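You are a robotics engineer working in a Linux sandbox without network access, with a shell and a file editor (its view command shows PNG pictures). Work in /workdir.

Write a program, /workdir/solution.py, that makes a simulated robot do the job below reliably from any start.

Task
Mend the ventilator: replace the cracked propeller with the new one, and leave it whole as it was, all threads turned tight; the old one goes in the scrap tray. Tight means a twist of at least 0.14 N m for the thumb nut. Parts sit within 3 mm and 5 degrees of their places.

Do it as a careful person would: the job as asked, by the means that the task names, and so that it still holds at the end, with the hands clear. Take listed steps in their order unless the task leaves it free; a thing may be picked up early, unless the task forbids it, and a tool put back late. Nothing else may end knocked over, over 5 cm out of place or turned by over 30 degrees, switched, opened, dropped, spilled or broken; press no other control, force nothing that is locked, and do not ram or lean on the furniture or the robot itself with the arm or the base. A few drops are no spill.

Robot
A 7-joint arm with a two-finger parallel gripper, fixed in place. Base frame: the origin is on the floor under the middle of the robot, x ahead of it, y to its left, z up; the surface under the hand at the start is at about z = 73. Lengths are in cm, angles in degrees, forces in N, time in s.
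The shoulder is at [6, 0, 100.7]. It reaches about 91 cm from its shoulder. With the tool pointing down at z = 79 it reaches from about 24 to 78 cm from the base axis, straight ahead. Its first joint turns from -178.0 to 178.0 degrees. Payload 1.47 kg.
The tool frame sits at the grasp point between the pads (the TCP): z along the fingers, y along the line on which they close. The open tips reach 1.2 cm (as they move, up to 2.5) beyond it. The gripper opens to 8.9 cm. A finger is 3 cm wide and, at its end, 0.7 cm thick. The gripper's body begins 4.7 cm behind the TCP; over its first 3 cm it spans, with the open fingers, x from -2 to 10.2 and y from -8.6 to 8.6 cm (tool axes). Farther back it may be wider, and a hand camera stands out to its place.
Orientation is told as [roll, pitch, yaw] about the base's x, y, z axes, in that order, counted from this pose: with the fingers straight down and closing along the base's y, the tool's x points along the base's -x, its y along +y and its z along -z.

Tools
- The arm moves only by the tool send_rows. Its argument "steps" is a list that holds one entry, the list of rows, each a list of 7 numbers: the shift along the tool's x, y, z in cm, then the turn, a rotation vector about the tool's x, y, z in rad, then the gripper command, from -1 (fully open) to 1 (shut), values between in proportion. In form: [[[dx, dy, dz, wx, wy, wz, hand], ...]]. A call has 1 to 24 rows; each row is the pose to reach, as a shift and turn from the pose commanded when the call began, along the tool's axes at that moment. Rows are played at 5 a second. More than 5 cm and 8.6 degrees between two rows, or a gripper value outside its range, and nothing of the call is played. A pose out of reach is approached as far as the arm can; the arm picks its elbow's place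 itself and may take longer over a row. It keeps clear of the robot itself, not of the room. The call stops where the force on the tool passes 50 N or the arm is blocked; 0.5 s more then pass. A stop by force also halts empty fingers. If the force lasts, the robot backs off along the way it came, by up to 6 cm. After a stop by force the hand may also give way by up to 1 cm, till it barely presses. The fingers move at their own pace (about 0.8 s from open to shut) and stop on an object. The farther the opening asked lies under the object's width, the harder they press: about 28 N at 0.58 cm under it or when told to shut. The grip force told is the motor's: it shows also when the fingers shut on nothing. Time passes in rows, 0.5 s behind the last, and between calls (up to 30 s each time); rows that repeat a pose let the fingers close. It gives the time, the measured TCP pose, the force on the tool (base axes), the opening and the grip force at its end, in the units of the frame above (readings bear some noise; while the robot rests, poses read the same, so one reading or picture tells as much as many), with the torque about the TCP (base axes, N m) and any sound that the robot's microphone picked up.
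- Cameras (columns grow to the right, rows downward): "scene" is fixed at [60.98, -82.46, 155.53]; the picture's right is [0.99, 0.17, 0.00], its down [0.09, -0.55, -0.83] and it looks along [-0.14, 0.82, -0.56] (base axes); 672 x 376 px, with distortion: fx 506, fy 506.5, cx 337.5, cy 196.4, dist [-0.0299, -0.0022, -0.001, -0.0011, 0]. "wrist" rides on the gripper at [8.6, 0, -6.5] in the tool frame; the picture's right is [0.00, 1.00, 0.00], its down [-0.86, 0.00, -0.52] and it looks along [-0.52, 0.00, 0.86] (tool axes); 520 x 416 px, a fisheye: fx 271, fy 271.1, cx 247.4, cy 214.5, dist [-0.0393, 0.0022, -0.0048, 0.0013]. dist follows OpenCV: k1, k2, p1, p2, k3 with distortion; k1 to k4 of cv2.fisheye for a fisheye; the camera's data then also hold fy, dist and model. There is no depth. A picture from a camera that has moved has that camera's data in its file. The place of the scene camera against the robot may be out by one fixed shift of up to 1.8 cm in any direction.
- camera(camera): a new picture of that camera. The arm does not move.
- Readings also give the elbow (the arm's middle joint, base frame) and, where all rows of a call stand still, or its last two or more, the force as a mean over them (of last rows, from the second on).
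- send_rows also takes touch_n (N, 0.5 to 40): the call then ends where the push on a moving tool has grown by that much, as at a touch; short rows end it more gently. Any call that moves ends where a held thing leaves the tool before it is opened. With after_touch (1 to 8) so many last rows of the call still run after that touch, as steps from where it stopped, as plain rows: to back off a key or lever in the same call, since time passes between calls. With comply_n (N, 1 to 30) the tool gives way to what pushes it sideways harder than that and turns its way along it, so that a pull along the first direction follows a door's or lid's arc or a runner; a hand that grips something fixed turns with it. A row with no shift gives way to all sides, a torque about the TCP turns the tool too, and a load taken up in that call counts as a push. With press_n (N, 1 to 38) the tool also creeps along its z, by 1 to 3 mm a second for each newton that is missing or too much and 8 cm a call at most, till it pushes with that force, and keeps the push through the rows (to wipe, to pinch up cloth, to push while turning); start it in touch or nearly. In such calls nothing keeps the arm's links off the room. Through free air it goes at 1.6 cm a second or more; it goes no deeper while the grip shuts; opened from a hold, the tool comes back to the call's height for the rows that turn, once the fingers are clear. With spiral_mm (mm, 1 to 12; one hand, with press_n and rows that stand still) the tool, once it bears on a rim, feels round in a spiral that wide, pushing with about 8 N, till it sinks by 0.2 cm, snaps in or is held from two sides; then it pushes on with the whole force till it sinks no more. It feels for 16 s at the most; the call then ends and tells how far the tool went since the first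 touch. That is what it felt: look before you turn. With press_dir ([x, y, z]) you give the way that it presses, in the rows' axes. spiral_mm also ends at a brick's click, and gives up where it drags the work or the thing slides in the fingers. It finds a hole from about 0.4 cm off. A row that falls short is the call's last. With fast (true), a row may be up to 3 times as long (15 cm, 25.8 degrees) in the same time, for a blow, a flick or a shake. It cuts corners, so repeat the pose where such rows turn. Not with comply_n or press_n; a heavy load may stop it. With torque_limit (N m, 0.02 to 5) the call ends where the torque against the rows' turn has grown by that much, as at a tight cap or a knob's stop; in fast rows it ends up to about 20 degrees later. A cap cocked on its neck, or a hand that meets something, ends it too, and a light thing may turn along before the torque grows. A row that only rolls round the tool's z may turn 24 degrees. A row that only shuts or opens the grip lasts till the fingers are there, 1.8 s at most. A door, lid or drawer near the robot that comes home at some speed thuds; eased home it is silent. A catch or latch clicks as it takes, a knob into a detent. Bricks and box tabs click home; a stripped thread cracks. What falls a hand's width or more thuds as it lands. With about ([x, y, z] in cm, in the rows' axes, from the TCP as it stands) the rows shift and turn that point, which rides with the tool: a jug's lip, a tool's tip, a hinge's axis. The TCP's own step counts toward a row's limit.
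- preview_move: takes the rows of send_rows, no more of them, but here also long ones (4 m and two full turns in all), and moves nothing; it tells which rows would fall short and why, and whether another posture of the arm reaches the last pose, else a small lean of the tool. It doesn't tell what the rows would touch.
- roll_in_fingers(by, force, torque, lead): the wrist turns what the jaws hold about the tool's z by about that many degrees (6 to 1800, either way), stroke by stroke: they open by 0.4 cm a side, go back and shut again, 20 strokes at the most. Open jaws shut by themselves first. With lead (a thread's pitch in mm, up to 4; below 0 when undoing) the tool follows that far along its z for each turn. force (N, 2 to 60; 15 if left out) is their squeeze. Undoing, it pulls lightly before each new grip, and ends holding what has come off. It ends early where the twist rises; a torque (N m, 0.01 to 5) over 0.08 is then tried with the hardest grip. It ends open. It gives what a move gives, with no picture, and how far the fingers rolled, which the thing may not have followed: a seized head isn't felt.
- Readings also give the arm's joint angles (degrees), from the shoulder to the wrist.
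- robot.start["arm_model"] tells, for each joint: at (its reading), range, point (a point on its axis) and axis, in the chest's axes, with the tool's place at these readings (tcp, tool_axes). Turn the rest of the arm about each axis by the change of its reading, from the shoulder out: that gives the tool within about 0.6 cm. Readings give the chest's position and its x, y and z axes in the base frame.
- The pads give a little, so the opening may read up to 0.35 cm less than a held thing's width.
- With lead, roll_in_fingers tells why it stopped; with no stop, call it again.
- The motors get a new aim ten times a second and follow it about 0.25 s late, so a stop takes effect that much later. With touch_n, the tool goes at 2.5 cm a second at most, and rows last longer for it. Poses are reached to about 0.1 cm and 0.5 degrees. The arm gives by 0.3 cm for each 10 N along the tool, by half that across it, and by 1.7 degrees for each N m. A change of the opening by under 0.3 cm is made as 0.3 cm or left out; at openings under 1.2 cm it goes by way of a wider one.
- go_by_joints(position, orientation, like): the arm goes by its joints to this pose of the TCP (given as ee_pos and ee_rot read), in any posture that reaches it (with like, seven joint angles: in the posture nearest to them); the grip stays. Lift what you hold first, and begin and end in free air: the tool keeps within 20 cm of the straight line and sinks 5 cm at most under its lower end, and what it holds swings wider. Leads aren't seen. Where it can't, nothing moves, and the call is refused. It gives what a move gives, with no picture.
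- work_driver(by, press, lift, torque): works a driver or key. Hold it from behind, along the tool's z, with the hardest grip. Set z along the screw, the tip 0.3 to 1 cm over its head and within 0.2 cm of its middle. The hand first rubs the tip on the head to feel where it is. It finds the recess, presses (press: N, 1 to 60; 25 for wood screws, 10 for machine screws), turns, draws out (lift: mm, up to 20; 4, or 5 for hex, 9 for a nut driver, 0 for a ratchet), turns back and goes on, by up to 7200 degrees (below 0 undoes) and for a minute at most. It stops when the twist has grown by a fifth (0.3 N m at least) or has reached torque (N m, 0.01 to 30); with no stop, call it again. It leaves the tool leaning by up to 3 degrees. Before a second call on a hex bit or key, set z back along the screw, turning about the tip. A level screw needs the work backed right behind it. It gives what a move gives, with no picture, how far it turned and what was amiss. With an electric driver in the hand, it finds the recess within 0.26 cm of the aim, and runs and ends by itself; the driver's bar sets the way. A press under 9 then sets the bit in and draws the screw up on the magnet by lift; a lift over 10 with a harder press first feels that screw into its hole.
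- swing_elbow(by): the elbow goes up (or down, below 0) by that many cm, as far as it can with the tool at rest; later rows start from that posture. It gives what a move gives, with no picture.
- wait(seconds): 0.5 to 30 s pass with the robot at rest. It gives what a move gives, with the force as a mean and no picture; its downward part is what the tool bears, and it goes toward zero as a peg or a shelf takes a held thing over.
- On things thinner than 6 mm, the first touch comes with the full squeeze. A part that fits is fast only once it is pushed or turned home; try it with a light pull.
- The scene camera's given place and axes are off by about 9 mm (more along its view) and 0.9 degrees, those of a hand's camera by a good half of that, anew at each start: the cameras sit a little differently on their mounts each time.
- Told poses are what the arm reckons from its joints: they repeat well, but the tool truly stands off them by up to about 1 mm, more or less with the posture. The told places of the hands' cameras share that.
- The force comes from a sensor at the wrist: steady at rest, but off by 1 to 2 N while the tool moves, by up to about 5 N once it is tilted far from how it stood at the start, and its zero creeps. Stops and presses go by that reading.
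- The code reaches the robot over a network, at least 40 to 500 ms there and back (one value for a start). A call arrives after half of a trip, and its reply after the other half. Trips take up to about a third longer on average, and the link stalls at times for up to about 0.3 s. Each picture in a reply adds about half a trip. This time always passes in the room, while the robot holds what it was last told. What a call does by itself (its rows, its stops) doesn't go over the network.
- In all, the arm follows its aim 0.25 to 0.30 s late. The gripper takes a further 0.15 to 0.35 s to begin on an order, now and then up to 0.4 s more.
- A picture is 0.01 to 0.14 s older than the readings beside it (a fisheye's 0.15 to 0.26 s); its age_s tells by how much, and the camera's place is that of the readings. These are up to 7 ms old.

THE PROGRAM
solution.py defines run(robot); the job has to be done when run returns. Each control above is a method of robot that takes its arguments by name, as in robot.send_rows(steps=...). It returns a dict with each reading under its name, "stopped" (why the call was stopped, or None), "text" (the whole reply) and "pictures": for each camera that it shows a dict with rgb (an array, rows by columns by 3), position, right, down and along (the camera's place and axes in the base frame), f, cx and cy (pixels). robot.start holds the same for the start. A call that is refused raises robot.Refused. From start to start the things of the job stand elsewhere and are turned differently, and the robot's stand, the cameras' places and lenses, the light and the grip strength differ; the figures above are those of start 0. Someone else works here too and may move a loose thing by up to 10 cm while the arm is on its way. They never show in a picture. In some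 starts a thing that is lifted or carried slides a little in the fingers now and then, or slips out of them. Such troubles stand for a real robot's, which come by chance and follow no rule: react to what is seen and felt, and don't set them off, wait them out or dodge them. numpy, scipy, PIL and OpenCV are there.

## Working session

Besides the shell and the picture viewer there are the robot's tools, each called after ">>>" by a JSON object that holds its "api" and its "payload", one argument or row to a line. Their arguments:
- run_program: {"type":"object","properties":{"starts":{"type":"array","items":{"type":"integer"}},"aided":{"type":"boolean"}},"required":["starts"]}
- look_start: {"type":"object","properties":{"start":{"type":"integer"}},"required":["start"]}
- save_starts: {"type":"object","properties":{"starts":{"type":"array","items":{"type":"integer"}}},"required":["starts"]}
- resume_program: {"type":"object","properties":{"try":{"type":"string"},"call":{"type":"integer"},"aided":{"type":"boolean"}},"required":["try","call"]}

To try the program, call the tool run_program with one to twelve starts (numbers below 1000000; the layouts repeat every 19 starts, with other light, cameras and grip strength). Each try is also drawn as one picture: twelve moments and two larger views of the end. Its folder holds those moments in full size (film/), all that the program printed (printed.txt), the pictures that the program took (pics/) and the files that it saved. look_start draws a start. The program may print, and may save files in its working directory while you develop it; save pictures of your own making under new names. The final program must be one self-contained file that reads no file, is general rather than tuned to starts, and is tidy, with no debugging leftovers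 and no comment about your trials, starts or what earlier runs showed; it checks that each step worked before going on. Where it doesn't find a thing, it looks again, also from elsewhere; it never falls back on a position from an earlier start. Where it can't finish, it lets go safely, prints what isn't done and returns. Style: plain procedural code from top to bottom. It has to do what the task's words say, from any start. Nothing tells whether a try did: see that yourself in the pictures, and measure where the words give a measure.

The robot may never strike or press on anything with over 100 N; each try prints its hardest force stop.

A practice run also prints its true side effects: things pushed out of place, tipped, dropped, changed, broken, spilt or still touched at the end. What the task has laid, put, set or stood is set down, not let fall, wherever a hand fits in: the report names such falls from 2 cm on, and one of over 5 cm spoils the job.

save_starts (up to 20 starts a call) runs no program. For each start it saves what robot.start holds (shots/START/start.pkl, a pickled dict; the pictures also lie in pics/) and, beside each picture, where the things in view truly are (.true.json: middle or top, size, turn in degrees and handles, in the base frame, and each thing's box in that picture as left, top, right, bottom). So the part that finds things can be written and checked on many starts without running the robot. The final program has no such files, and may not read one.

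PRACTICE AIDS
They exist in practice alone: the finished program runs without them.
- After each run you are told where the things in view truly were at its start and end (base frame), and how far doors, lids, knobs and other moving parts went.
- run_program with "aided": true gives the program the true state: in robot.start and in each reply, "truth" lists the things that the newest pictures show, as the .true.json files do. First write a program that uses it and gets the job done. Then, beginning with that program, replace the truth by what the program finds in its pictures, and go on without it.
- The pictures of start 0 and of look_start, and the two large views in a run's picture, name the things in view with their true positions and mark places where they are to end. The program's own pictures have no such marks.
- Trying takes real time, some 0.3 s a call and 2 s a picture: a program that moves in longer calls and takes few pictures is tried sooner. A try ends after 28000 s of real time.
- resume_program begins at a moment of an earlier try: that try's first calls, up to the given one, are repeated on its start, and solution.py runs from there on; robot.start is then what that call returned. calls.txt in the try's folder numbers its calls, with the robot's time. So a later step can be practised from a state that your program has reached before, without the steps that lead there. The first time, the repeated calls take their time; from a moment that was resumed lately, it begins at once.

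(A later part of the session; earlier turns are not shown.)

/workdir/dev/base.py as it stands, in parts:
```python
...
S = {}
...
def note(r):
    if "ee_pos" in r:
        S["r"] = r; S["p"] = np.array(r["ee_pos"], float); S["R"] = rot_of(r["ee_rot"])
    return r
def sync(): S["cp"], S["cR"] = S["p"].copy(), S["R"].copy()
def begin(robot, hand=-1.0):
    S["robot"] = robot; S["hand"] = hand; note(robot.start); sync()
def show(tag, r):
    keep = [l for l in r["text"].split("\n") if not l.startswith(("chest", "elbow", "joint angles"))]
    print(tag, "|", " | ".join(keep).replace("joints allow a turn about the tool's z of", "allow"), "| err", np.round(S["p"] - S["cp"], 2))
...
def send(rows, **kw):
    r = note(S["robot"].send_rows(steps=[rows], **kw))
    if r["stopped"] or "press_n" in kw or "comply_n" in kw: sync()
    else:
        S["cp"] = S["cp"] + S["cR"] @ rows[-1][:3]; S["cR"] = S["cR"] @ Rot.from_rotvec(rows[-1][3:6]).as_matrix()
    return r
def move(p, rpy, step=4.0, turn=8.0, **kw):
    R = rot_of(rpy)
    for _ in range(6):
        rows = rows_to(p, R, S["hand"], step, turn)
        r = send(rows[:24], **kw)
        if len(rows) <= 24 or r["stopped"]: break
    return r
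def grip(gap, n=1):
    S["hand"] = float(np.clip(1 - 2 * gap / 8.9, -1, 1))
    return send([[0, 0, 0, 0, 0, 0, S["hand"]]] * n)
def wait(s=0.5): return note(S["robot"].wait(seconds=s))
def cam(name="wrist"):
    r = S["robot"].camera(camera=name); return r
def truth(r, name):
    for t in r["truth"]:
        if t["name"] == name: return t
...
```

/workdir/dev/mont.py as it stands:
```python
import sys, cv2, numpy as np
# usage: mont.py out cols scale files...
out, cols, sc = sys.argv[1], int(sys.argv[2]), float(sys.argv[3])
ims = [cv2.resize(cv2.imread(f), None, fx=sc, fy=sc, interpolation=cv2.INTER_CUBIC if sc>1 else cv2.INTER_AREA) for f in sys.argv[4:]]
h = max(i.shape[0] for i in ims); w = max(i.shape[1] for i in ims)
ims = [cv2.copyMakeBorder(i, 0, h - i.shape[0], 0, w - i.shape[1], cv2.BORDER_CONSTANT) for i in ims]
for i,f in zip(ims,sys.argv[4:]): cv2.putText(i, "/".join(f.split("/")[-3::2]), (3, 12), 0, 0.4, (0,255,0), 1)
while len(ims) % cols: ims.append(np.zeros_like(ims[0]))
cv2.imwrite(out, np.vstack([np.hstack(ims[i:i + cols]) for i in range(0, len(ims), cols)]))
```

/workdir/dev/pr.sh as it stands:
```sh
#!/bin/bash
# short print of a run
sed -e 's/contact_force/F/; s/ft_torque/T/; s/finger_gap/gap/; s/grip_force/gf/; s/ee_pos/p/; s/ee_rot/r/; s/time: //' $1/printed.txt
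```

View /workdir/pics/c.png

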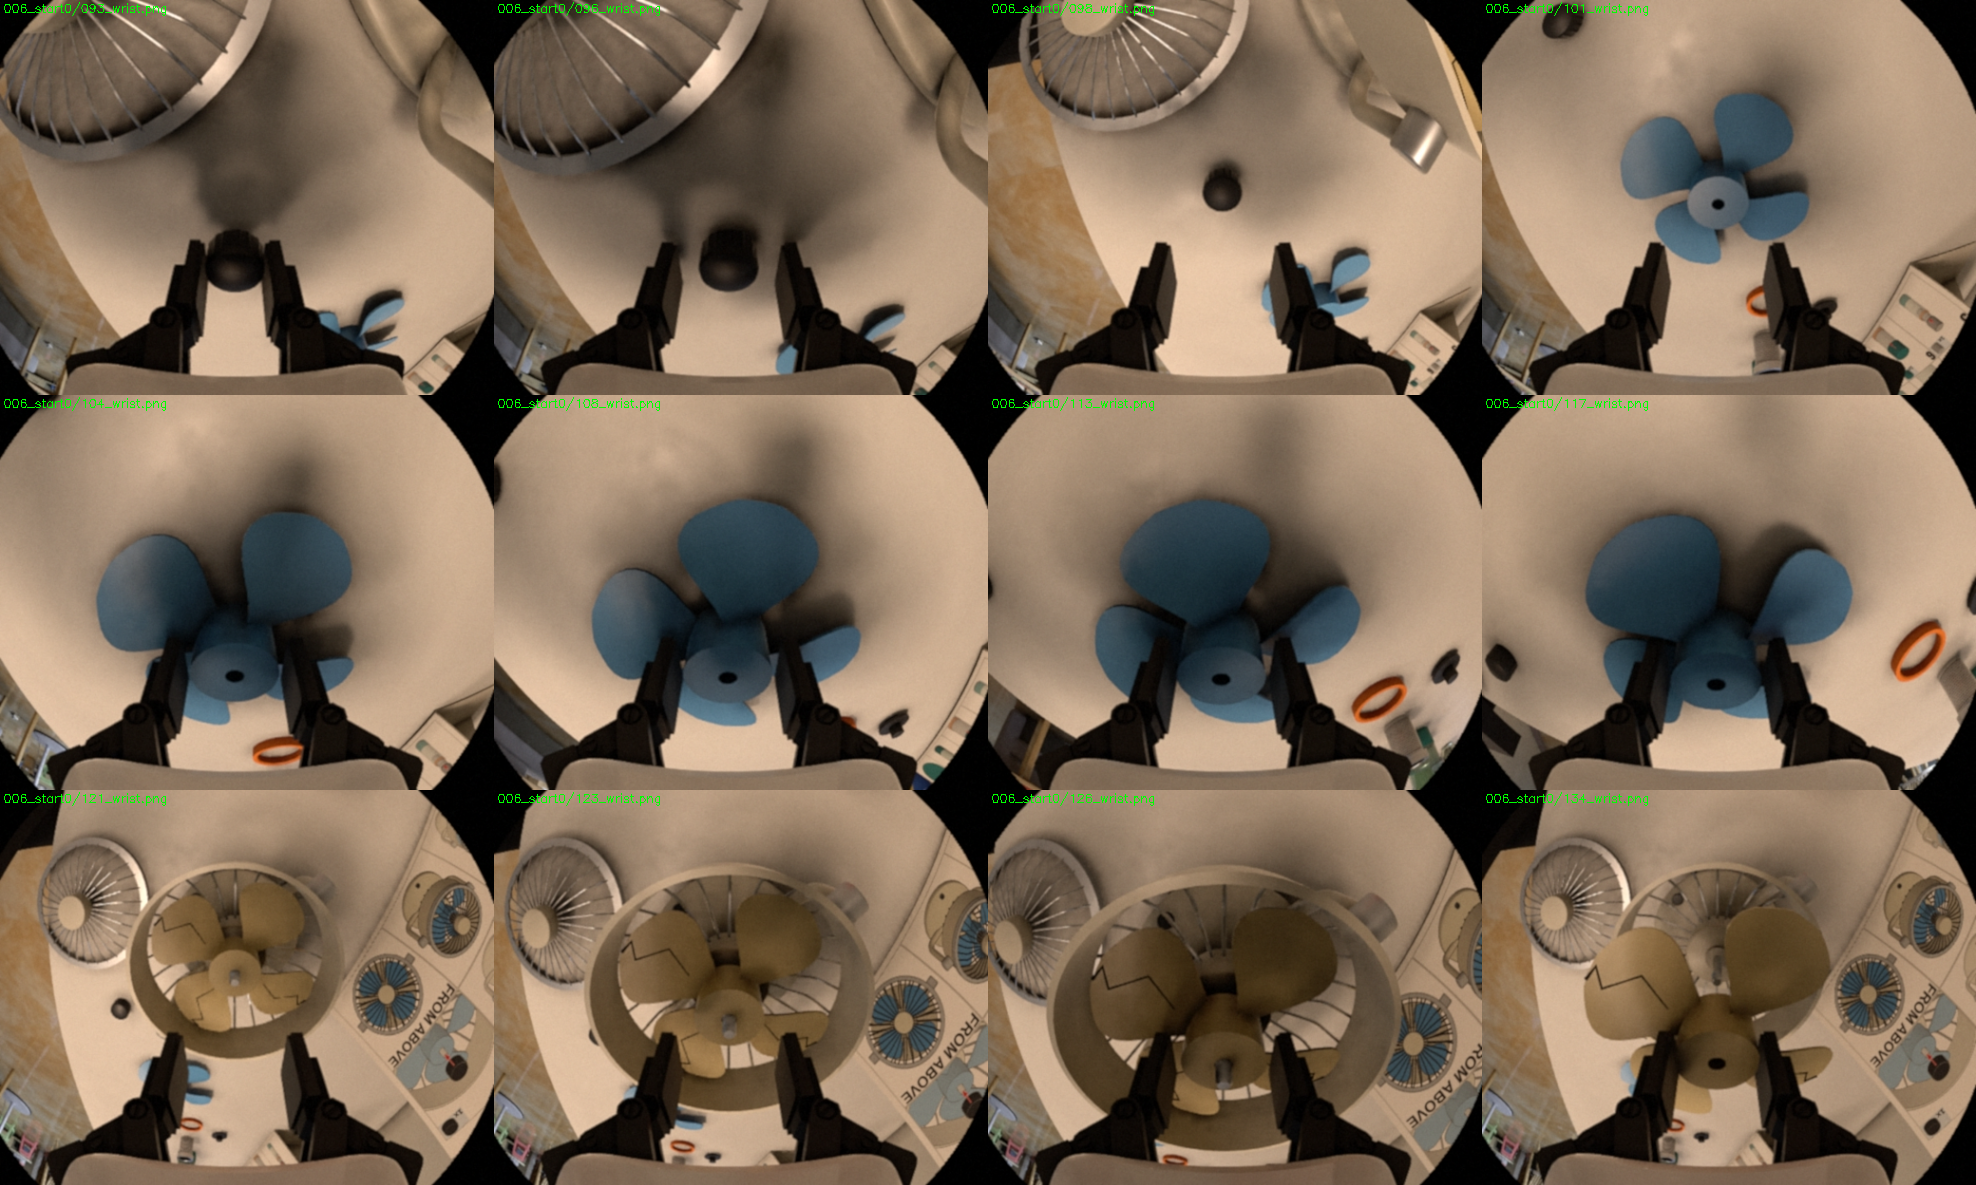

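```bash
cd /workdir; cat > dev/e6.py <<'EOF'
def run(robot):
    begin(robot, 1.0)
    v = np.array([51.2, 29.4]); q = [52, 8.9]; n = [70.1, 5.3]; t = [28, 53.3]
    show("m", move([*t, 96], [0, 0, -31])); cam()
    show("m", move([*t, 80], [0, 0, -31]))
    show("touch", move([*t, 76], [0, 0, -31], step=0.25, touch_n=2))
    show("g", grip(5.6)); print(truth(cam(), "cracked propeller"))
    show("m", move([*t, 96], [0, 0, -31])); cam()
    show("m", move([*v, 96], [0, 0, -31])); cam()
    show("m", move([*v, 89], [0, 0, -31])); cam()
    show("m", move([*v, 96], [0, 0, -31]))
    show("m", move([*n, 96], [0, 0, -44]))
    show("m", move([*n, 80], [0, 0, -44]))
    show("m", move([*n, 77.4], [0, 0, -44], touch_n=2))
    show("g", grip(0))
    show("m", move([*n, 94], [0, 0, -44]))
    show("m", move([*v, 94], [0, 0, -31])); print(truth(cam(), "new propeller"))
    show("m", move([*v, 91.2], [0, 0, -31])); print(truth(cam(), "new propeller"))
    show("touch", move([*v, 85.5], [0, 0, -31], step=0.25, touch_n=3)); print(truth(cam(), "new propeller"))
    show("press", send([[0, 0, 0, 0, 0, 0, 1]] * 5, press_n=10, spiral_mm=4)); print(truth(cam(), "new propeller"))
EOF
cat dev/base.py dev/e6.py > solution.py; tail -1 runs/006_start0/calls.txt
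```

```text
108 370.5 s camera
```

>>> {"api": "resume_program", "payload": {
  "try": "006_start0",
  "call": 108,
  "aided": true
}}

```text
start 0: the program ran to its end; ended at 427 s after 26 calls; force stops 0; side effects: df fan is still touched; picture: runs/007_start0/film.png
truly, at the start (base frame, cm): ventilator middle [51.2, 29.4, 79.6], turned -76.0 degrees; new propeller middle [70.1, 5.3, 74.6], turned 91.0 degrees; thumb nut middle [51.2, 29.4, 86.1], turned -76.0 degrees; wire guard middle [51.2, 29.4, 87.5], turned -76.0 degrees; cracked propeller middle [51.2, 29.4, 83.4], turned -76.0 degrees; scrap top [28.0, 53.3, 73.4], turned -55.0 degrees
truly, at the end (base frame, cm): ventilator middle [51.2, 29.4, 79.6], turned -76.0 degrees; new propeller middle [70.1, 5.1, 74.6], turned 94.0 degrees; thumb nut middle [52.0, 8.9, 74.0], turned -71.0 degrees; wire guard middle [37.1, 15.0, 75.2], turned -76.0 degrees; cracked propeller middle [28.1, 53.4, 75.0], turned -79.0 degrees; scrap top [28.0, 53.3, 73.4], turned -55.0 degrees; ventilator leaflet middle [63.0, 57.8, 86.3], turned -54.0 degrees; scrap tray middle [28.0, 53.3, 74.2], turned -55.0 degrees
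 0.32]
m | time: 395.6 | ee_pos: [70.01, 5.19, 77.57] | ee_rot: [-0.1, 0.1, -44.1] | contact_force: [0.0, 0.1, 0.2] | ft_torque: [-0.01, -0.01, 0.0] | finger_gap: 5.6 | grip_force: 0.1 | allow: [330.0, -60.0] | err [-0.09 -0.11  0.17]
g | time: 397.9 | ee_pos: [70.02, 5.2, 77.59] | ee_rot: [0.0, 0.1, -44.1] | contact_force: [-0.1, -0.3, 0.0] | mean force: [-0.03, -0.04, 0.17] | ft_torque: [0.02, 0.0, 0.0] | finger_gap: 4.2 | grip_force: 27.7 | allow: [330.0, -60.0] | err [-0.08 -0.1   0.19]
m | time: 399.8 | ee_pos: [70.04, 5.19, 91.35] | ee_rot: [-0.1, 0.1, -44.1] | contact_force: [0.4, -0.3, 0.3] | ft_torque: [0.04, 0.06, 0.01] | finger_gap: 0.0 | grip_force: 19.0 | allow: [320.0, -60.0] | stopped in row 5: the held thing left the tool; the commanded pose is now the measured one | err [0. 0. 0.]
m | time: 402.5 | ee_pos: [51.14, 29.41, 93.98] | ee_rot: [0.1, -0.3, -31.0] | contact_force: [0.2, -0.1, -0.1] | ft_torque: [0.02, 0.03, 0.0] | finger_gap: 0.0 | grip_force: 23.1 | allow: [290.0, -70.0] | err [-0.06  0.01 -0.02]
{'name': 'new propeller', 'centre': [70.1, 5.1, 74.6], 'size': [15.3, 15.3, 3.2], 'yaw': 94.0, 'tilt': 0, 'foot_top_z': [73.0, 76.2]}
m | time: 404.1 | ee_pos: [51.15, 29.43, 91.16] | ee_rot: [0.1, -0.3, -30.9] | contact_force: [-0.2, -0.6, 0.1] | ft_torque: [0.09, -0.02, 0.0] | finger_gap: 0.0 | grip_force: 22.9 | allow: [290.0, -70.0] | err [-0.05  0.03 -0.04]
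{'name': 'new propeller', 'centre': [70.1, 5.1, 74.6], 'size': [15.3, 15.3, 3.2], 'yaw': 94.0, 'tilt': 0, 'foot_top_z': [73.0, 76.2]}
touch | time: 407.9 | ee_pos: [51.17, 29.39, 88.62] | ee_rot: [0.1, -0.3, -31.0] | contact_force: [-0.1, -0.8, 0.8] | ft_torque: [0.06, 0.05, 0.01] | finger_gap: 0.0 | grip_force: 23.1 | allow: [290.0, -90.0] | stopped in row 12: the force on the tool changed by as much as was asked; the commanded pose now lies on the row's line, as far along as the tool got | err [0. 0. 0.]
{'name': 'new propeller', 'centre': [70.1, 5.1, 74.6], 'size': [15.3, 15.3, 3.2], 'yaw': 94.0, 'tilt': 0, 'foot_top_z': [73.0, 76.2]}
press | time: 425.9 | ee_pos: [51.2, 29.4, 88.62] | ee_rot: [0.1, -0.1, -31.4] | contact_force: [-2.7, -0.4, 7.8] | mean force: [-2.62, -0.56, 7.88] | ft_torque: [0.05, 0.13, 0.0] | finger_gap: 0.0 | grip_force: 22.6 | allow: [300.0, -90.0] | the tool went since the first touch: [0.02, -0.01, 0.0] | err [0. 0. 0.]
{'name': 'new propeller', 'centre': [70.1, 5.1, 74.6], 'size': [15.3, 15.3, 3.2], 'yaw': 94.0, 'tilt': 0, 'foot_top_z': [73.0, 76.2]}
```

```bash
cd /workdir; R=$(ls -d runs/* | tail -1); dev/pr.sh $R | cut -c1-110 | head -14;  python3 dev/mont.py pics/c.png 3 1.2 $(ls $R/pics/*wrist.png | tail -9)
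```

```text
m | 373.5 | p: [28.02, 53.27, 95.85] | r: [0.0, 0.1, -30.9] | F: [0.2, -0.7, -1.7] | T: [0.1, 0.03, 0.0] | gap
m | 375.9 | p: [28.02, 53.26, 79.88] | r: [0.1, 0.1, -30.9] | F: [0.3, -0.2, -0.4] | T: [0.02, 0.03, 0.01] | g
touch | 378.7 | p: [28.04, 53.32, 78.12] | r: [0.1, 0.1, -30.9] | F: [0.5, -0.1, 0.4] | T: [0.0, 0.08, 0.01] |
g | 380.2 | p: [28.04, 53.32, 78.13] | r: [0.1, 0.1, -30.9] | F: [0.5, -0.2, 0.1] | mean force: [0.41, -0.15, 
{'name': 'cracked propeller', 'centre': [28.1, 53.4, 75.0], 'size': [15.3, 15.3, 3.2], 'yaw': -79.0, 'tilt': 0
m | 382.7 | p: [27.96, 53.28, 95.99] | r: [0.0, -0.2, -31.0] | F: [-0.1, -0.2, -0.3] | T: [0.03, -0.02, 0.0] |
m | 385.9 | p: [51.06, 29.38, 96.11] | r: [0.1, -0.1, -30.8] | F: [0.1, 0.4, -0.1] | T: [-0.04, 0.02, 0.0] | g
m | 387.7 | p: [51.12, 29.35, 89.15] | r: [0.1, -0.2, -31.0] | F: [0.2, -0.5, 0.5] | T: [0.08, 0.02, 0.0] | ga
m | 389.5 | p: [51.06, 29.31, 96.01] | r: [0.0, -0.2, -31.0] | F: [-0.1, -1.0, -0.2] | T: [0.14, -0.01, 0.0] |
m | 392.0 | p: [69.99, 5.16, 96.19] | r: [0.0, 0.2, -44.1] | F: [0.1, -0.3, 0.3] | T: [0.04, -0.01, 0.0] | gap
m | 393.7 | p: [70.11, 5.2, 80.32] | r: [0.0, 0.0, -44.1] | F: [0.2, -0.1, 0.4] | T: [0.02, 0.01, 0.0] | gap: 
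m | 395.6 | p: [70.01, 5.19, 77.57] | r: [-0.1, 0.1, -44.1] | F: [0.0, 0.1, 0.2] | T: [-0.01, -0.01, 0.0] | ga
g | 397.9 | p: [70.02, 5.2, 77.59] | r: [0.0, 0.1, -44.1] | F: [-0.1, -0.3, 0.0] | mean force: [-0.03, -0.04, 
m | 399.8 | p: [70.04, 5.19, 91.35] | r: [-0.1, 0.1, -44.1] | F: [0.4, -0.3, 0.3] | T: [0.04, 0.06, 0.01] | ga
```

View /workdir/pics/c.png

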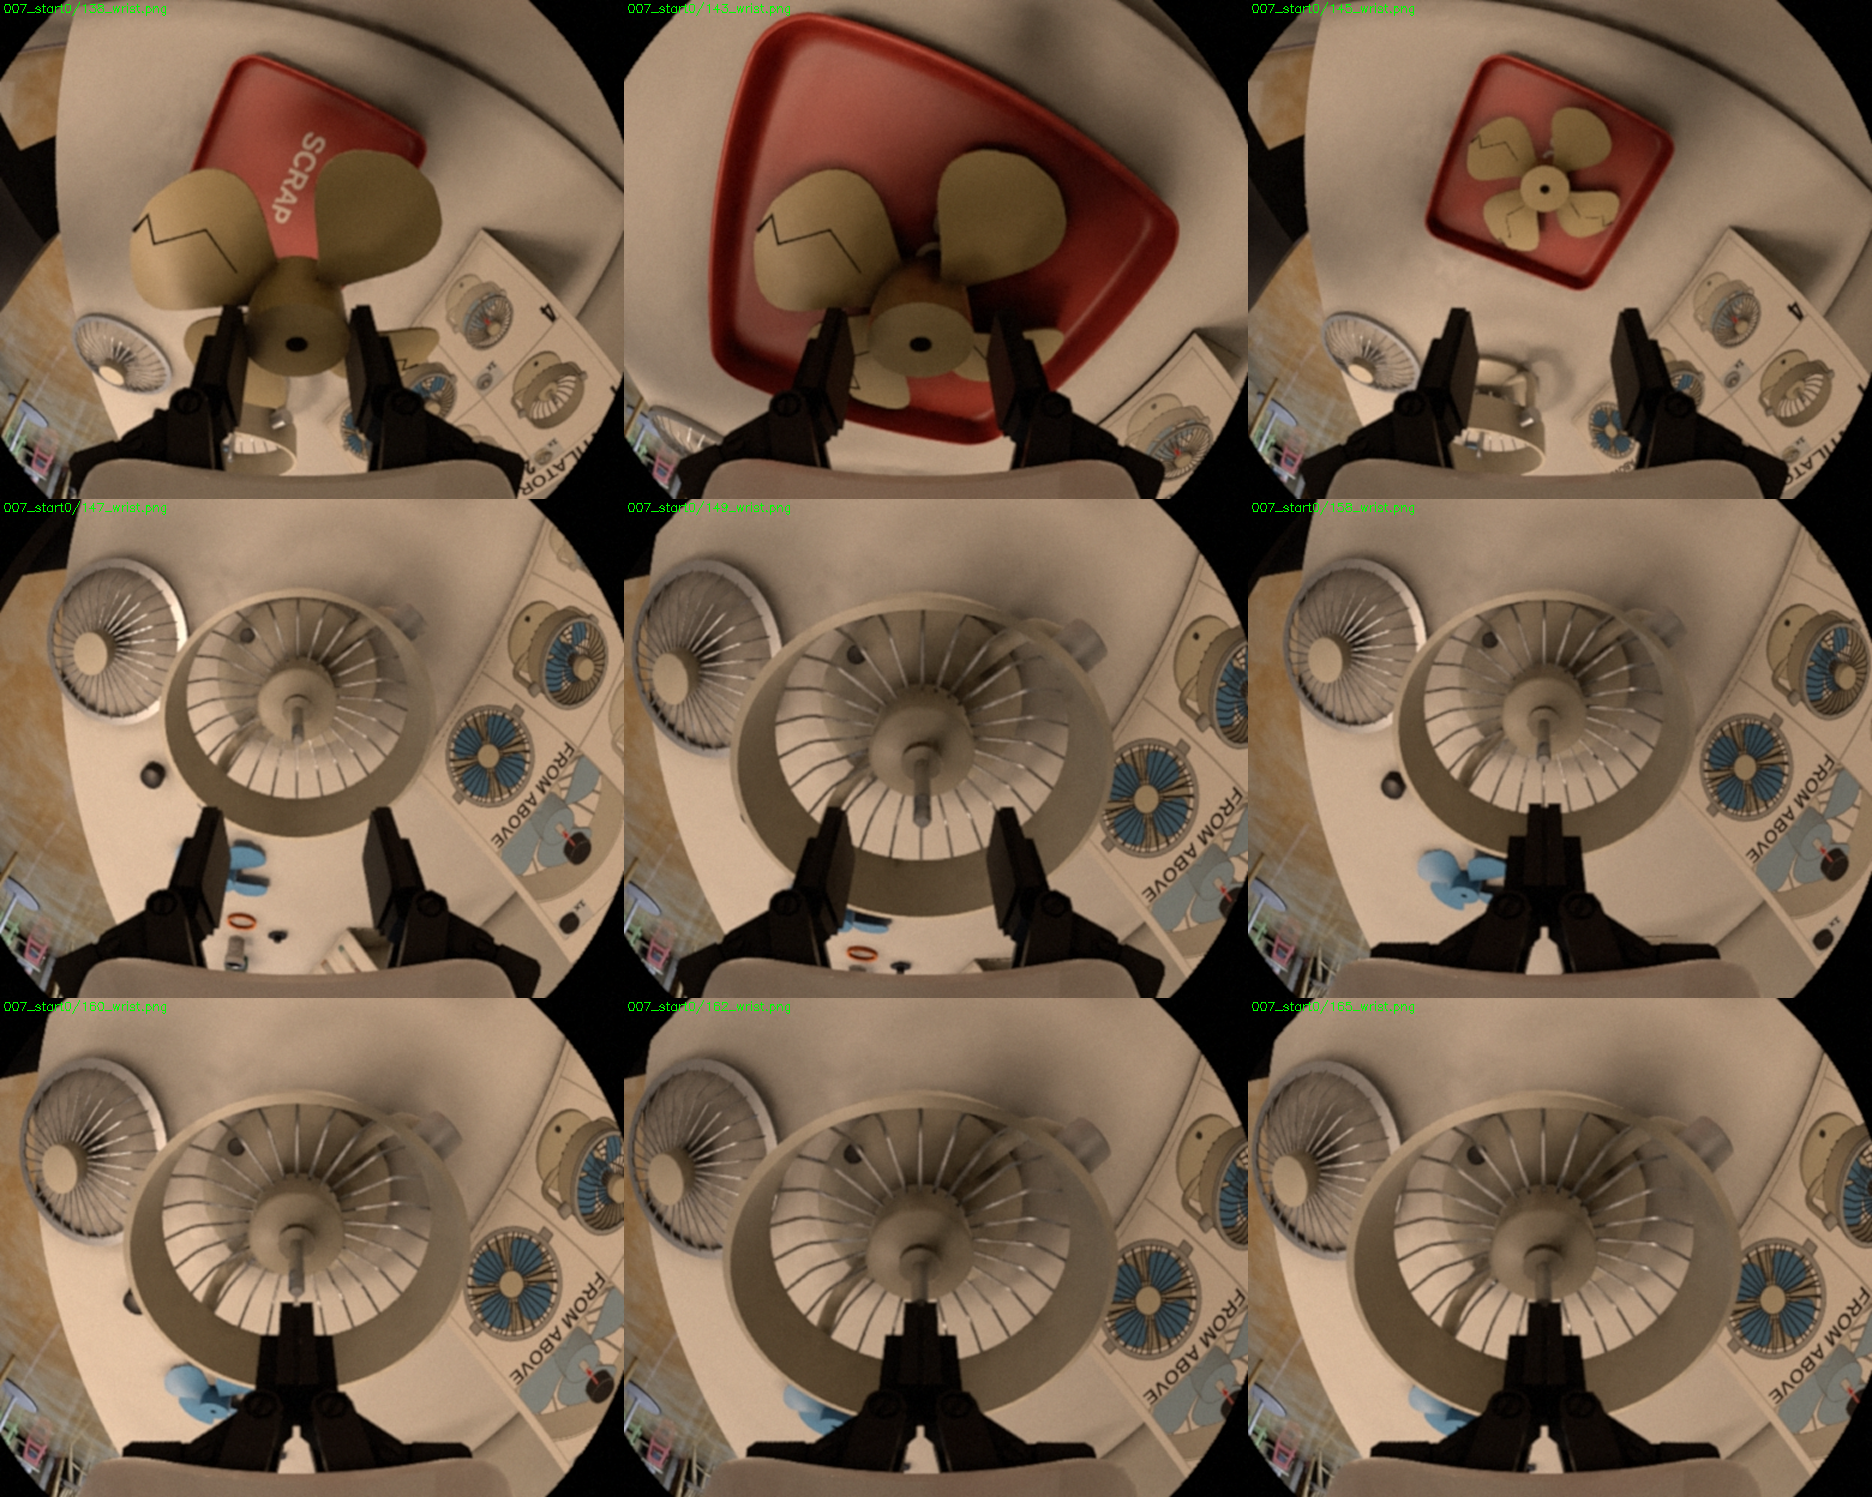

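```bash
cd /workdir; cat > dev/e7.py <<'EOF'
def fine(p, rpy):
    for _ in range(3):
        sync(); r = move(p, rpy)
        if np.linalg.norm(S["p"] - p) < 0.04: break
    return r
def run(robot):
    begin(robot, 1.0)
    v = np.array([51.2, 29.4]); q = [52, 8.9]; n = [70.1, 5.1]; t = [28, 53.3]
    show("m", move([*v, 96], [0, 0, -31])); grip(5.6)
    show("m", move([*n, 96], [0, 0, -41]))
    show("m", move([*n, 80], [0, 0, -41]))
    show("m", fine([*n, 77.25], [0, 0, -41]))
    show("g", grip(0))
    show("m", move([*n, 94], [0, 0, -41], step=2))
    if S["r"]["finger_gap"] < 3: return
    show("m", move([*v, 94], [0, 0, -31])); print(truth(cam(), "new propeller"))
    show("m", fine([*v, 91.2], [0, 0, -31])); print(truth(cam(), "new propeller"))
    show("touch", move([*v, 85.5], [0, 0, -31], step=0.25, touch_n=3)); print(truth(cam(), "new propeller"))
    show("press", send([[0, 0, 0, 0, 0, 0, 1]] * 5, press_n=10, spiral_mm=4)); print(truth(cam(), "new propeller"))
    show("g", grip(5.6))
    show("m", move([*v, 96], [0, 0, -31])); print(truth(cam(), "new propeller"))
    show("m", move([*q, 96], [0, 0, -31]))
    show("m", move([*q, 80], [0, 0, -31]))
    show("m", fine([*q, 76.1], [0, 0, -31]))
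    show("g", grip(0))
    show("m", move([*q, 94], [0, 0, -31], step=2))
    if S["r"]["finger_gap"] < 2: return
    show("m", move([*v, 94], [0, 0, -31]))
    show("m", fine([*v, 90.2], [0, 0, -31])); print(truth(cam(), "thumb nut"))
    show("touch", move([*v, 87], [0, 0, -31], step=0.2, touch_n=3)); print(truth(cam(), "thumb nut"))
EOF
cat dev/base.py dev/e7.py > solution.py; tail -1 runs/007_start0/calls.txt
```

```text
134 426.3 s camera
```

>>> {"api": "resume_program", "payload": {
  "try": "007_start0",
  "call": 134,
  "aided": true
}}

```text
start 0: the program ran to its end; ended at 439 s after 9 calls; force stops 0; side effects: none; picture: runs/008_start0/film.png
truly, at the start (base frame, cm): ventilator middle [51.2, 29.4, 79.6], turned -76.0 degrees; new propeller middle [70.1, 5.3, 74.6], turned 91.0 degrees; thumb nut middle [51.2, 29.4, 86.1], turned -76.0 degrees; wire guard middle [51.2, 29.4, 87.5], turned -76.0 degrees; cracked propeller middle [51.2, 29.4, 83.4], turned -76.0 degrees; scrap top [28.0, 53.3, 73.4], turned -55.0 degrees
truly, at the end (base frame, cm): ventilator middle [51.2, 29.4, 79.6], turned -76.0 degrees; new propeller middle [51.2, 29.4, 83.4], turned 104.0 degrees; thumb nut middle [52.0, 8.9, 74.0], turned -71.0 degrees; wire guard middle [37.1, 15.0, 75.2], turned -76.0 degrees; cracked propeller middle [28.0, 53.3, 75.0], turned -76.0 degrees; scrap top [28.0, 53.3, 73.4], turned -55.0 degrees; seal ring middle [84.1, -2.1, 73.5], turned -135.0 degrees; strainer cap middle [91.9, 0.7, 74.0], turned -135.0 degrees; tea strainer middle [90.5, -8.5, 76.2], turned -135.0 degrees; tea flask middle [98.3, -14.8, 80.4], turned -135.0 degrees
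m | time: 424.5 | ee_pos: [51.17, 29.3, 95.95] | ee_rot: [-0.4, 0.0, -31.1] | contact_force: [0.2, -0.3, -1.3] | ft_torque: [0.04, 0.03, 0.0] | finger_gap: 4.2 | grip_force: 27.4 | allow: [290.0, -70.0] | err [-0.03 -0.1  -0.05]
m | time: 428.4 | ee_pos: [70.09, 4.97, 96.01] | ee_rot: [-0.3, 0.4, -40.9] | contact_force: [0.2, -0.8, -0.3] | ft_torque: [0.12, 0.02, 0.0] | finger_gap: 5.6 | grip_force: 0.0 | allow: [320.0, -50.0] | err [-0.01 -0.13  0.01]
m | time: 430.4 | ee_pos: [70.04, 4.93, 79.96] | ee_rot: [-0.4, 0.3, -41.0] | contact_force: [0.2, -0.6, -0.4] | ft_torque: [0.09, 0.03, 0.01] | finger_gap: 5.6 | grip_force: 0.1 | allow: [330.0, -60.0] | err [-0.06 -0.17 -0.04]
m | time: 434.0 | ee_pos: [70.01, 5.16, 77.23] | ee_rot: [0.1, -0.2, -41.0] | contact_force: [0.1, -0.3, -0.2] | ft_torque: [0.04, 0.01, 0.0] | finger_gap: 5.6 | grip_force: 0.0 | allow: [330.0, -60.0] | err [-0.09  0.06 -0.02]
g | time: 435.9 | ee_pos: [70.03, 5.14, 77.24] | ee_rot: [-0.1, 0.0, -41.0] | contact_force: [0.0, -0.3, 0.0] | mean force: [-0.07, -0.27, -0.07] | ft_torque: [0.04, -0.01, -0.01] | finger_gap: 0.0 | grip_force: 22.6 | allow: [330.0, -60.0] | err [-0.07  0.04 -0.01]
m | time: 438.6 | ee_pos: [70.04, 5.11, 93.96] | ee_rot: [-0.1, 0.0, -40.9] | contact_force: [-0.3, -0.5, -0.4] | ft_torque: [0.07, -0.05, 0.0] | finger_gap: 0.0 | grip_force: 22.1 | allow: [320.0, -50.0] | err [-0.06  0.01 -0.04]
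```

```bash
cd /workdir; R=$(ls -d runs/* | tail -1); dev/pr.sh $R | sed 's/allow: [^|]*|//' | cut -c1-260 | head -18;  python3 dev/mont.py pics/c.png 3 1.2 $(ls $R/pics/*wrist.png | tail -6)
```

```text
m | 424.5 | p: [51.17, 29.3, 95.95] | r: [-0.4, 0.0, -31.1] | F: [0.2, -0.3, -1.3] | T: [0.04, 0.03, 0.0] | gap: 4.2 | gf: 27.4 |  err [-0.03 -0.1  -0.05]
m | 428.4 | p: [70.09, 4.97, 96.01] | r: [-0.3, 0.4, -40.9] | F: [0.2, -0.8, -0.3] | T: [0.12, 0.02, 0.0] | gap: 5.6 | gf: 0.0 |  err [-0.01 -0.13  0.01]
m | 430.4 | p: [70.04, 4.93, 79.96] | r: [-0.4, 0.3, -41.0] | F: [0.2, -0.6, -0.4] | T: [0.09, 0.03, 0.01] | gap: 5.6 | gf: 0.1 |  err [-0.06 -0.17 -0.04]
m | 434.0 | p: [70.01, 5.16, 77.23] | r: [0.1, -0.2, -41.0] | F: [0.1, -0.3, -0.2] | T: [0.04, 0.01, 0.0] | gap: 5.6 | gf: 0.0 |  err [-0.09  0.06 -0.02]
g | 435.9 | p: [70.03, 5.14, 77.24] | r: [-0.1, 0.0, -41.0] | F: [0.0, -0.3, 0.0] | mean force: [-0.07, -0.27, -0.07] | T: [0.04, -0.01, -0.01] | gap: 0.0 | gf: 22.6 |  err [-0.07  0.04 -0.01]
m | 438.6 | p: [70.04, 5.11, 93.96] | r: [-0.1, 0.0, -40.9] | F: [-0.3, -0.5, -0.4] | T: [0.07, -0.05, 0.0] | gap: 0.0 | gf: 22.1 |  err [-0.06  0.01 -0.04]
```

View /workdir/pics/c.png

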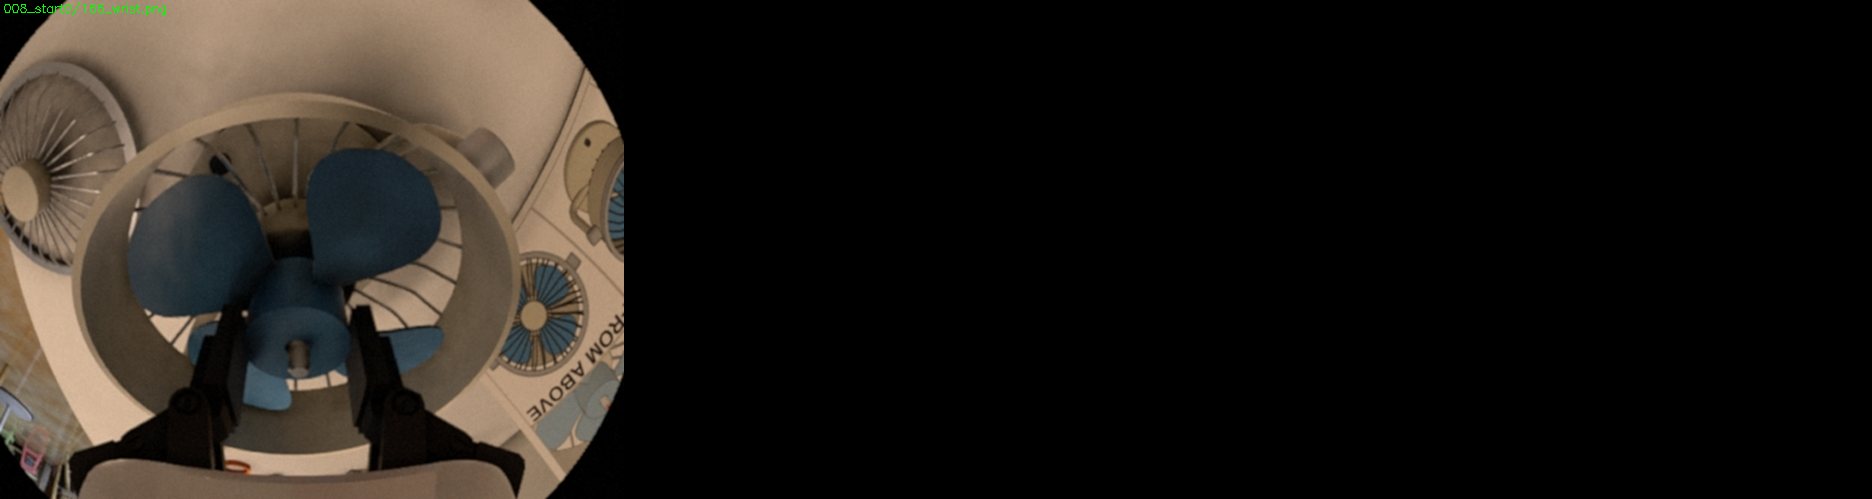

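```bash
cd /workdir; cat > dev/e7.py <<'EOF'
def fine(p, rpy):
    for _ in range(3):
        sync(); r = move(p, rpy)
        if np.linalg.norm(S["p"] - p) < 0.04: break
    return r
def run(robot):
    begin(robot, 1.0); show("start", robot.start) if "ee_pos" in robot.start else print(robot.start.keys())
    v = np.array([51.2, 29.4]); q = [52, 8.9]; n = [70.1, 5.1]; t = [28, 53.3]
    show("w", wait()); sync()
    show("g", grip(5.6))
    show("m", move([*v, 96], [0, 0, -31])); print(truth(cam(), "new propeller"))
    show("m", move([*q, 96], [0, 0, -31]))
    show("m", move([*q, 80], [0, 0, -31]))
    show("m", fine([*q, 76.1], [0, 0, -31]))
    show("g", grip(0))
    show("m", move([*q, 94], [0, 0, -31], step=2))
    if S["r"]["finger_gap"] < 2: return
    show("m", move([*v, 94], [0, 0, -31]))
    show("m", fine([*v, 90.2], [0, 0, -31])); print(truth(cam(), "thumb nut"))
    show("touch", move([*v, 87], [0, 0, -31], step=0.2, touch_n=3)); print(truth(cam(), "thumb nut"))
    show("press", send([[0, 0, 0, 0, 0, 0, 1]] * 5, press_n=5)); print(truth(cam(), "thumb nut"))
    for k in range(5):
        r = note(robot.roll_in_fingers(by=720, force=25, lead=1.25, torque=0.25)); sync(); show("roll", r)
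        t = truth(cam(), "thumb nut"); print(t)
        if r["stopped"]: break
EOF
cat dev/base.py dev/e7.py > solution.py
```

```text
(no output)
```

>>> {"api": "resume_program", "payload": {
  "try": "007_start0",
  "call": 134,
  "aided": true
}}

```text
start 0: the program ran to its end; ended at 614 s after 26 calls; force stops 0; side effects: none; picture: runs/009_start0/film.png
truly, at the start (base frame, cm): ventilator middle [51.2, 29.4, 79.6], turned -76.0 degrees; new propeller middle [70.1, 5.3, 74.6], turned 91.0 degrees; thumb nut middle [51.2, 29.4, 86.1], turned -76.0 degrees; wire guard middle [51.2, 29.4, 87.5], turned -76.0 degrees; cracked propeller middle [51.2, 29.4, 83.4], turned -76.0 degrees; scrap top [28.0, 53.3, 73.4], turned -55.0 degrees
truly, at the end (base frame, cm): ventilator middle [51.2, 29.4, 79.6], turned -76.0 degrees; new propeller middle [51.2, 29.4, 83.4], turned 103.0 degrees; thumb nut middle [51.2, 29.4, 86.1], turned -72.0 degrees; wire guard middle [37.1, 15.0, 75.2], turned -76.0 degrees; cracked propeller middle [28.0, 53.3, 75.0], turned -76.0 degrees; scrap top [28.0, 53.3, 73.4], turned -55.0 degrees; ventilator leaflet middle [63.0, 57.8, 86.3], turned -54.0 degrees; scrap tray middle [28.0, 53.3, 74.2], turned -55.0 degrees
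45, 90.22] | ee_rot: [0.1, -0.4, -30.6] | contact_force: [0.3, -0.6, -0.3] | ft_torque: [0.08, 0.03, 0.01] | finger_gap: 2.96 | grip_force: 27.5 | allow: [290.0, -90.0] | err [-0.01  0.05  0.02]
{'name': 'thumb nut', 'centre': [51.2, 29.5, 88.1], 'size': [3.0, 3.0, 2.1], 'yaw': -71.0, 'tilt': 0, 'foot_top_z': [87.1, 89.2]}
touch | time: 449.4 | ee_pos: [51.17, 29.38, 88.91] | ee_rot: [0.0, -0.4, -30.6] | contact_force: [0.2, -0.5, 0.3] | ft_torque: [0.01, 0.05, 0.01] | finger_gap: 2.96 | grip_force: 27.8 | allow: [290.0, -90.0] | stopped in row 9: the force on the tool changed by as much as was asked; the commanded pose now lies on the row's line, as far along as the tool got | err [0. 0. 0.]
{'name': 'thumb nut', 'centre': [51.2, 29.4, 86.8], 'size': [3.0, 3.0, 2.1], 'yaw': -71.0, 'tilt': 0, 'foot_top_z': [85.8, 87.9]}
press | time: 451.8 | ee_pos: [51.18, 29.39, 88.91] | ee_rot: [-0.2, -0.4, -30.7] | contact_force: [-1.6, -3.3, 5.8] | mean force: [-1.51, -3.11, 4.87] | ft_torque: [-0.12, 0.19, 0.03] | finger_gap: 2.96 | grip_force: 27.3 | allow: [300.0, -90.0] | err [0. 0. 0.]
{'name': 'thumb nut', 'centre': [51.2, 29.4, 86.8], 'size': [3.0, 3.0, 2.1], 'yaw': -71.0, 'tilt': 0, 'foot_top_z': [85.8, 87.9]}
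roll | time: 495.9 | ee_pos: [51.16, 29.36, 88.58] | ee_rot: [0.2, 0.8, 148.9] | contact_force: [-0.1, -1.1, 0.0] | mean force: [-0.14, -0.83, -0.08] | ft_torque: [0.16, -0.02, 0.01] | finger_gap: 4.44 | grip_force: 0.0 | fingers rolled: 720.0 | strokes: 5 | err [0. 0. 0.]
{'name': 'thumb nut', 'centre': [51.2, 29.4, 86.6], 'size': [3.0, 3.0, 2.1], 'yaw': -75.0, 'tilt': 0, 'foot_top_z': [85.5, 87.6]}
roll | time: 550.0 | ee_pos: [51.18, 29.37, 88.25] | ee_rot: [0.6, 1.1, 148.9] | contact_force: [0.0, -0.6, -0.3] | mean force: [-0.06, -0.59, -0.16] | ft_torque: [0.08, -0.01, 0.01] | finger_gap: 4.44 | grip_force: 0.0 | fingers rolled: 720.0 | strokes: 6 | err [0. 0. 0.]
{'name': 'thumb nut', 'centre': [51.2, 29.4, 86.3], 'size': [3.0, 3.0, 2.1], 'yaw': -76.0, 'tilt': 0, 'foot_top_z': [85.3, 87.4]}
roll | time: 612.8 | ee_pos: [51.13, 29.38, 87.96] | ee_rot: [1.3, -0.1, -149.8] | contact_force: [0.1, -0.7, -0.6] | mean force: [0.16, -0.76, -0.52] | ft_torque: [0.1, 0.01, 0.01] | finger_gap: 4.44 | grip_force: 0.1 | fingers rolled: 677.0 | strokes: 7 | stopped: the twist at the wrist rose to the torque asked for | err [0. 0. 0.]
{'name': 'thumb nut', 'centre': [51.2, 29.4, 86.1], 'size': [3.0, 3.0, 2.1], 'yaw': -72.0, 'tilt': 0, 'foot_top_z': [85.0, 87.1]}
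```

```bash
cd /workdir; R=$(ls -d runs/* | tail -1); dev/pr.sh $R | sed 's/allow: [^|]*|//' | cut -c1-300 | head -18;  python3 dev/mont.py pics/c.png 3 1.2 $(ls $R/pics/*wrist.png | tail -6)
```

```text
start | taken | err [0. 0. 0.]
w | 424.4 | p: [51.13, 29.26, 86.43] | r: [1.3, -0.4, -30.9] | F: [0.5, 2.1, -0.2] | mean force: [0.46, 2.09, -0.13] | T: [0.11, 0.02, 0.0] | gap: 4.2 | gf: 27.6 | err [ 0.   -0.01  0.  ]
g | 425.8 | p: [51.14, 29.17, 86.41] | r: [1.3, -0.4, -30.9] | F: [0.1, -0.6, -0.3] | mean force: [0.09, 0.19, -0.24] | T: [0.08, 0.0, 0.01] | gap: 5.6 | gf: 0.1 |  err [ 0.01 -0.09 -0.02]
m | 427.3 | p: [51.17, 29.36, 96.01] | r: [-0.2, 0.0, -31.1] | F: [0.0, -0.4, -0.2] | T: [0.05, 0.01, 0.01] | gap: 5.6 | gf: 0.0 |  err [-0.03 -0.04  0.01]
{'name': 'new propeller', 'centre': [51.2, 29.4, 83.4], 'size': [15.3, 15.3, 3.2], 'yaw': 103.0, 'tilt': 0, 'foot_top_z': [81.8, 85.0]}
m | 430.0 | p: [51.94, 8.86, 96.0] | r: [-0.1, 0.0, -31.0] | F: [0.0, -0.4, -0.1] | T: [0.05, 0.0, 0.0] | gap: 5.6 | gf: 0.1 |  err [-0.06 -0.04  0.  ]
m | 431.9 | p: [51.89, 8.81, 79.98] | r: [-0.3, 0.1, -31.1] | F: [-0.4, -0.4, -0.1] | T: [0.06, -0.05, 0.01] | gap: 5.6 | gf: 0.1 |  err [-0.11 -0.09 -0.02]
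m | 435.4 | p: [51.98, 8.88, 76.12] | r: [0.5, -0.1, -30.7] | F: [0.1, -0.3, -0.2] | T: [0.04, 0.02, 0.0] | gap: 5.6 | gf: 0.0 |  err [-0.02 -0.02  0.02]
g | 437.7 | p: [51.99, 8.9, 76.12] | r: [0.5, -0.1, -30.7] | F: [0.3, -0.3, -0.1] | mean force: [0.13, -0.26, -0.18] | T: [0.04, 0.03, 0.0] | gap: 2.96 | gf: 27.8 |  err [-0.01  0.    0.02]
m | 440.6 | p: [51.85, 8.85, 94.03] | r: [0.5, -0.1, -30.7] | F: [0.2, -0.6, -0.2] | T: [0.08, 0.01, 0.01] | gap: 2.96 | gf: 27.6 |  err [-0.15 -0.05  0.03]
m | 442.7 | p: [51.07, 29.32, 94.13] | r: [0.4, -0.1, -30.7] | F: [0.2, -0.5, -0.2] | T: [0.08, 0.01, 0.01] | gap: 2.96 | gf: 27.3 |  err [-0.13 -0.08  0.13]
m | 446.2 | p: [51.19, 29.45, 90.22] | r: [0.1, -0.4, -30.6] | F: [0.3, -0.6, -0.3] | T: [0.08, 0.03, 0.01] | gap: 2.96 | gf: 27.5 |  err [-0.01  0.05  0.02]
{'name': 'thumb nut', 'centre': [51.2, 29.5, 88.1], 'size': [3.0, 3.0, 2.1], 'yaw': -71.0, 'tilt': 0, 'foot_top_z': [87.1, 89.2]}
touch | 449.4 | p: [51.17, 29.38, 88.91] | r: [0.0, -0.4, -30.6] | F: [0.2, -0.5, 0.3] | T: [0.01, 0.05, 0.01] | gap: 2.96 | gf: 27.8 |  stopped in row 9: the force on the tool changed by as much as was asked; the commanded pose now lies on the row's line, as far along as the tool got | err [0. 0. 0
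{'name': 'thumb nut', 'centre': [51.2, 29.4, 86.8], 'size': [3.0, 3.0, 2.1], 'yaw': -71.0, 'tilt': 0, 'foot_top_z': [85.8, 87.9]}
press | 451.8 | p: [51.18, 29.39, 88.91] | r: [-0.2, -0.4, -30.7] | F: [-1.6, -3.3, 5.8] | mean force: [-1.51, -3.11, 4.87] | T: [-0.12, 0.19, 0.03] | gap: 2.96 | gf: 27.3 |  err [0. 0. 0.]
{'name': 'thumb nut', 'centre': [51.2, 29.4, 86.8], 'size': [3.0, 3.0, 2.1], 'yaw': -71.0, 'tilt': 0, 'foot_top_z': [85.8, 87.9]}
roll | 495.9 | p: [51.16, 29.36, 88.58] | r: [0.2, 0.8, 148.9] | F: [-0.1, -1.1, 0.0] | mean force: [-0.14, -0.83, -0.08] | T: [0.16, -0.02, 0.01] | gap: 4.44 | gf: 0.0 | fingers rolled: 720.0 | strokes: 5 | err [0. 0. 0.]
```

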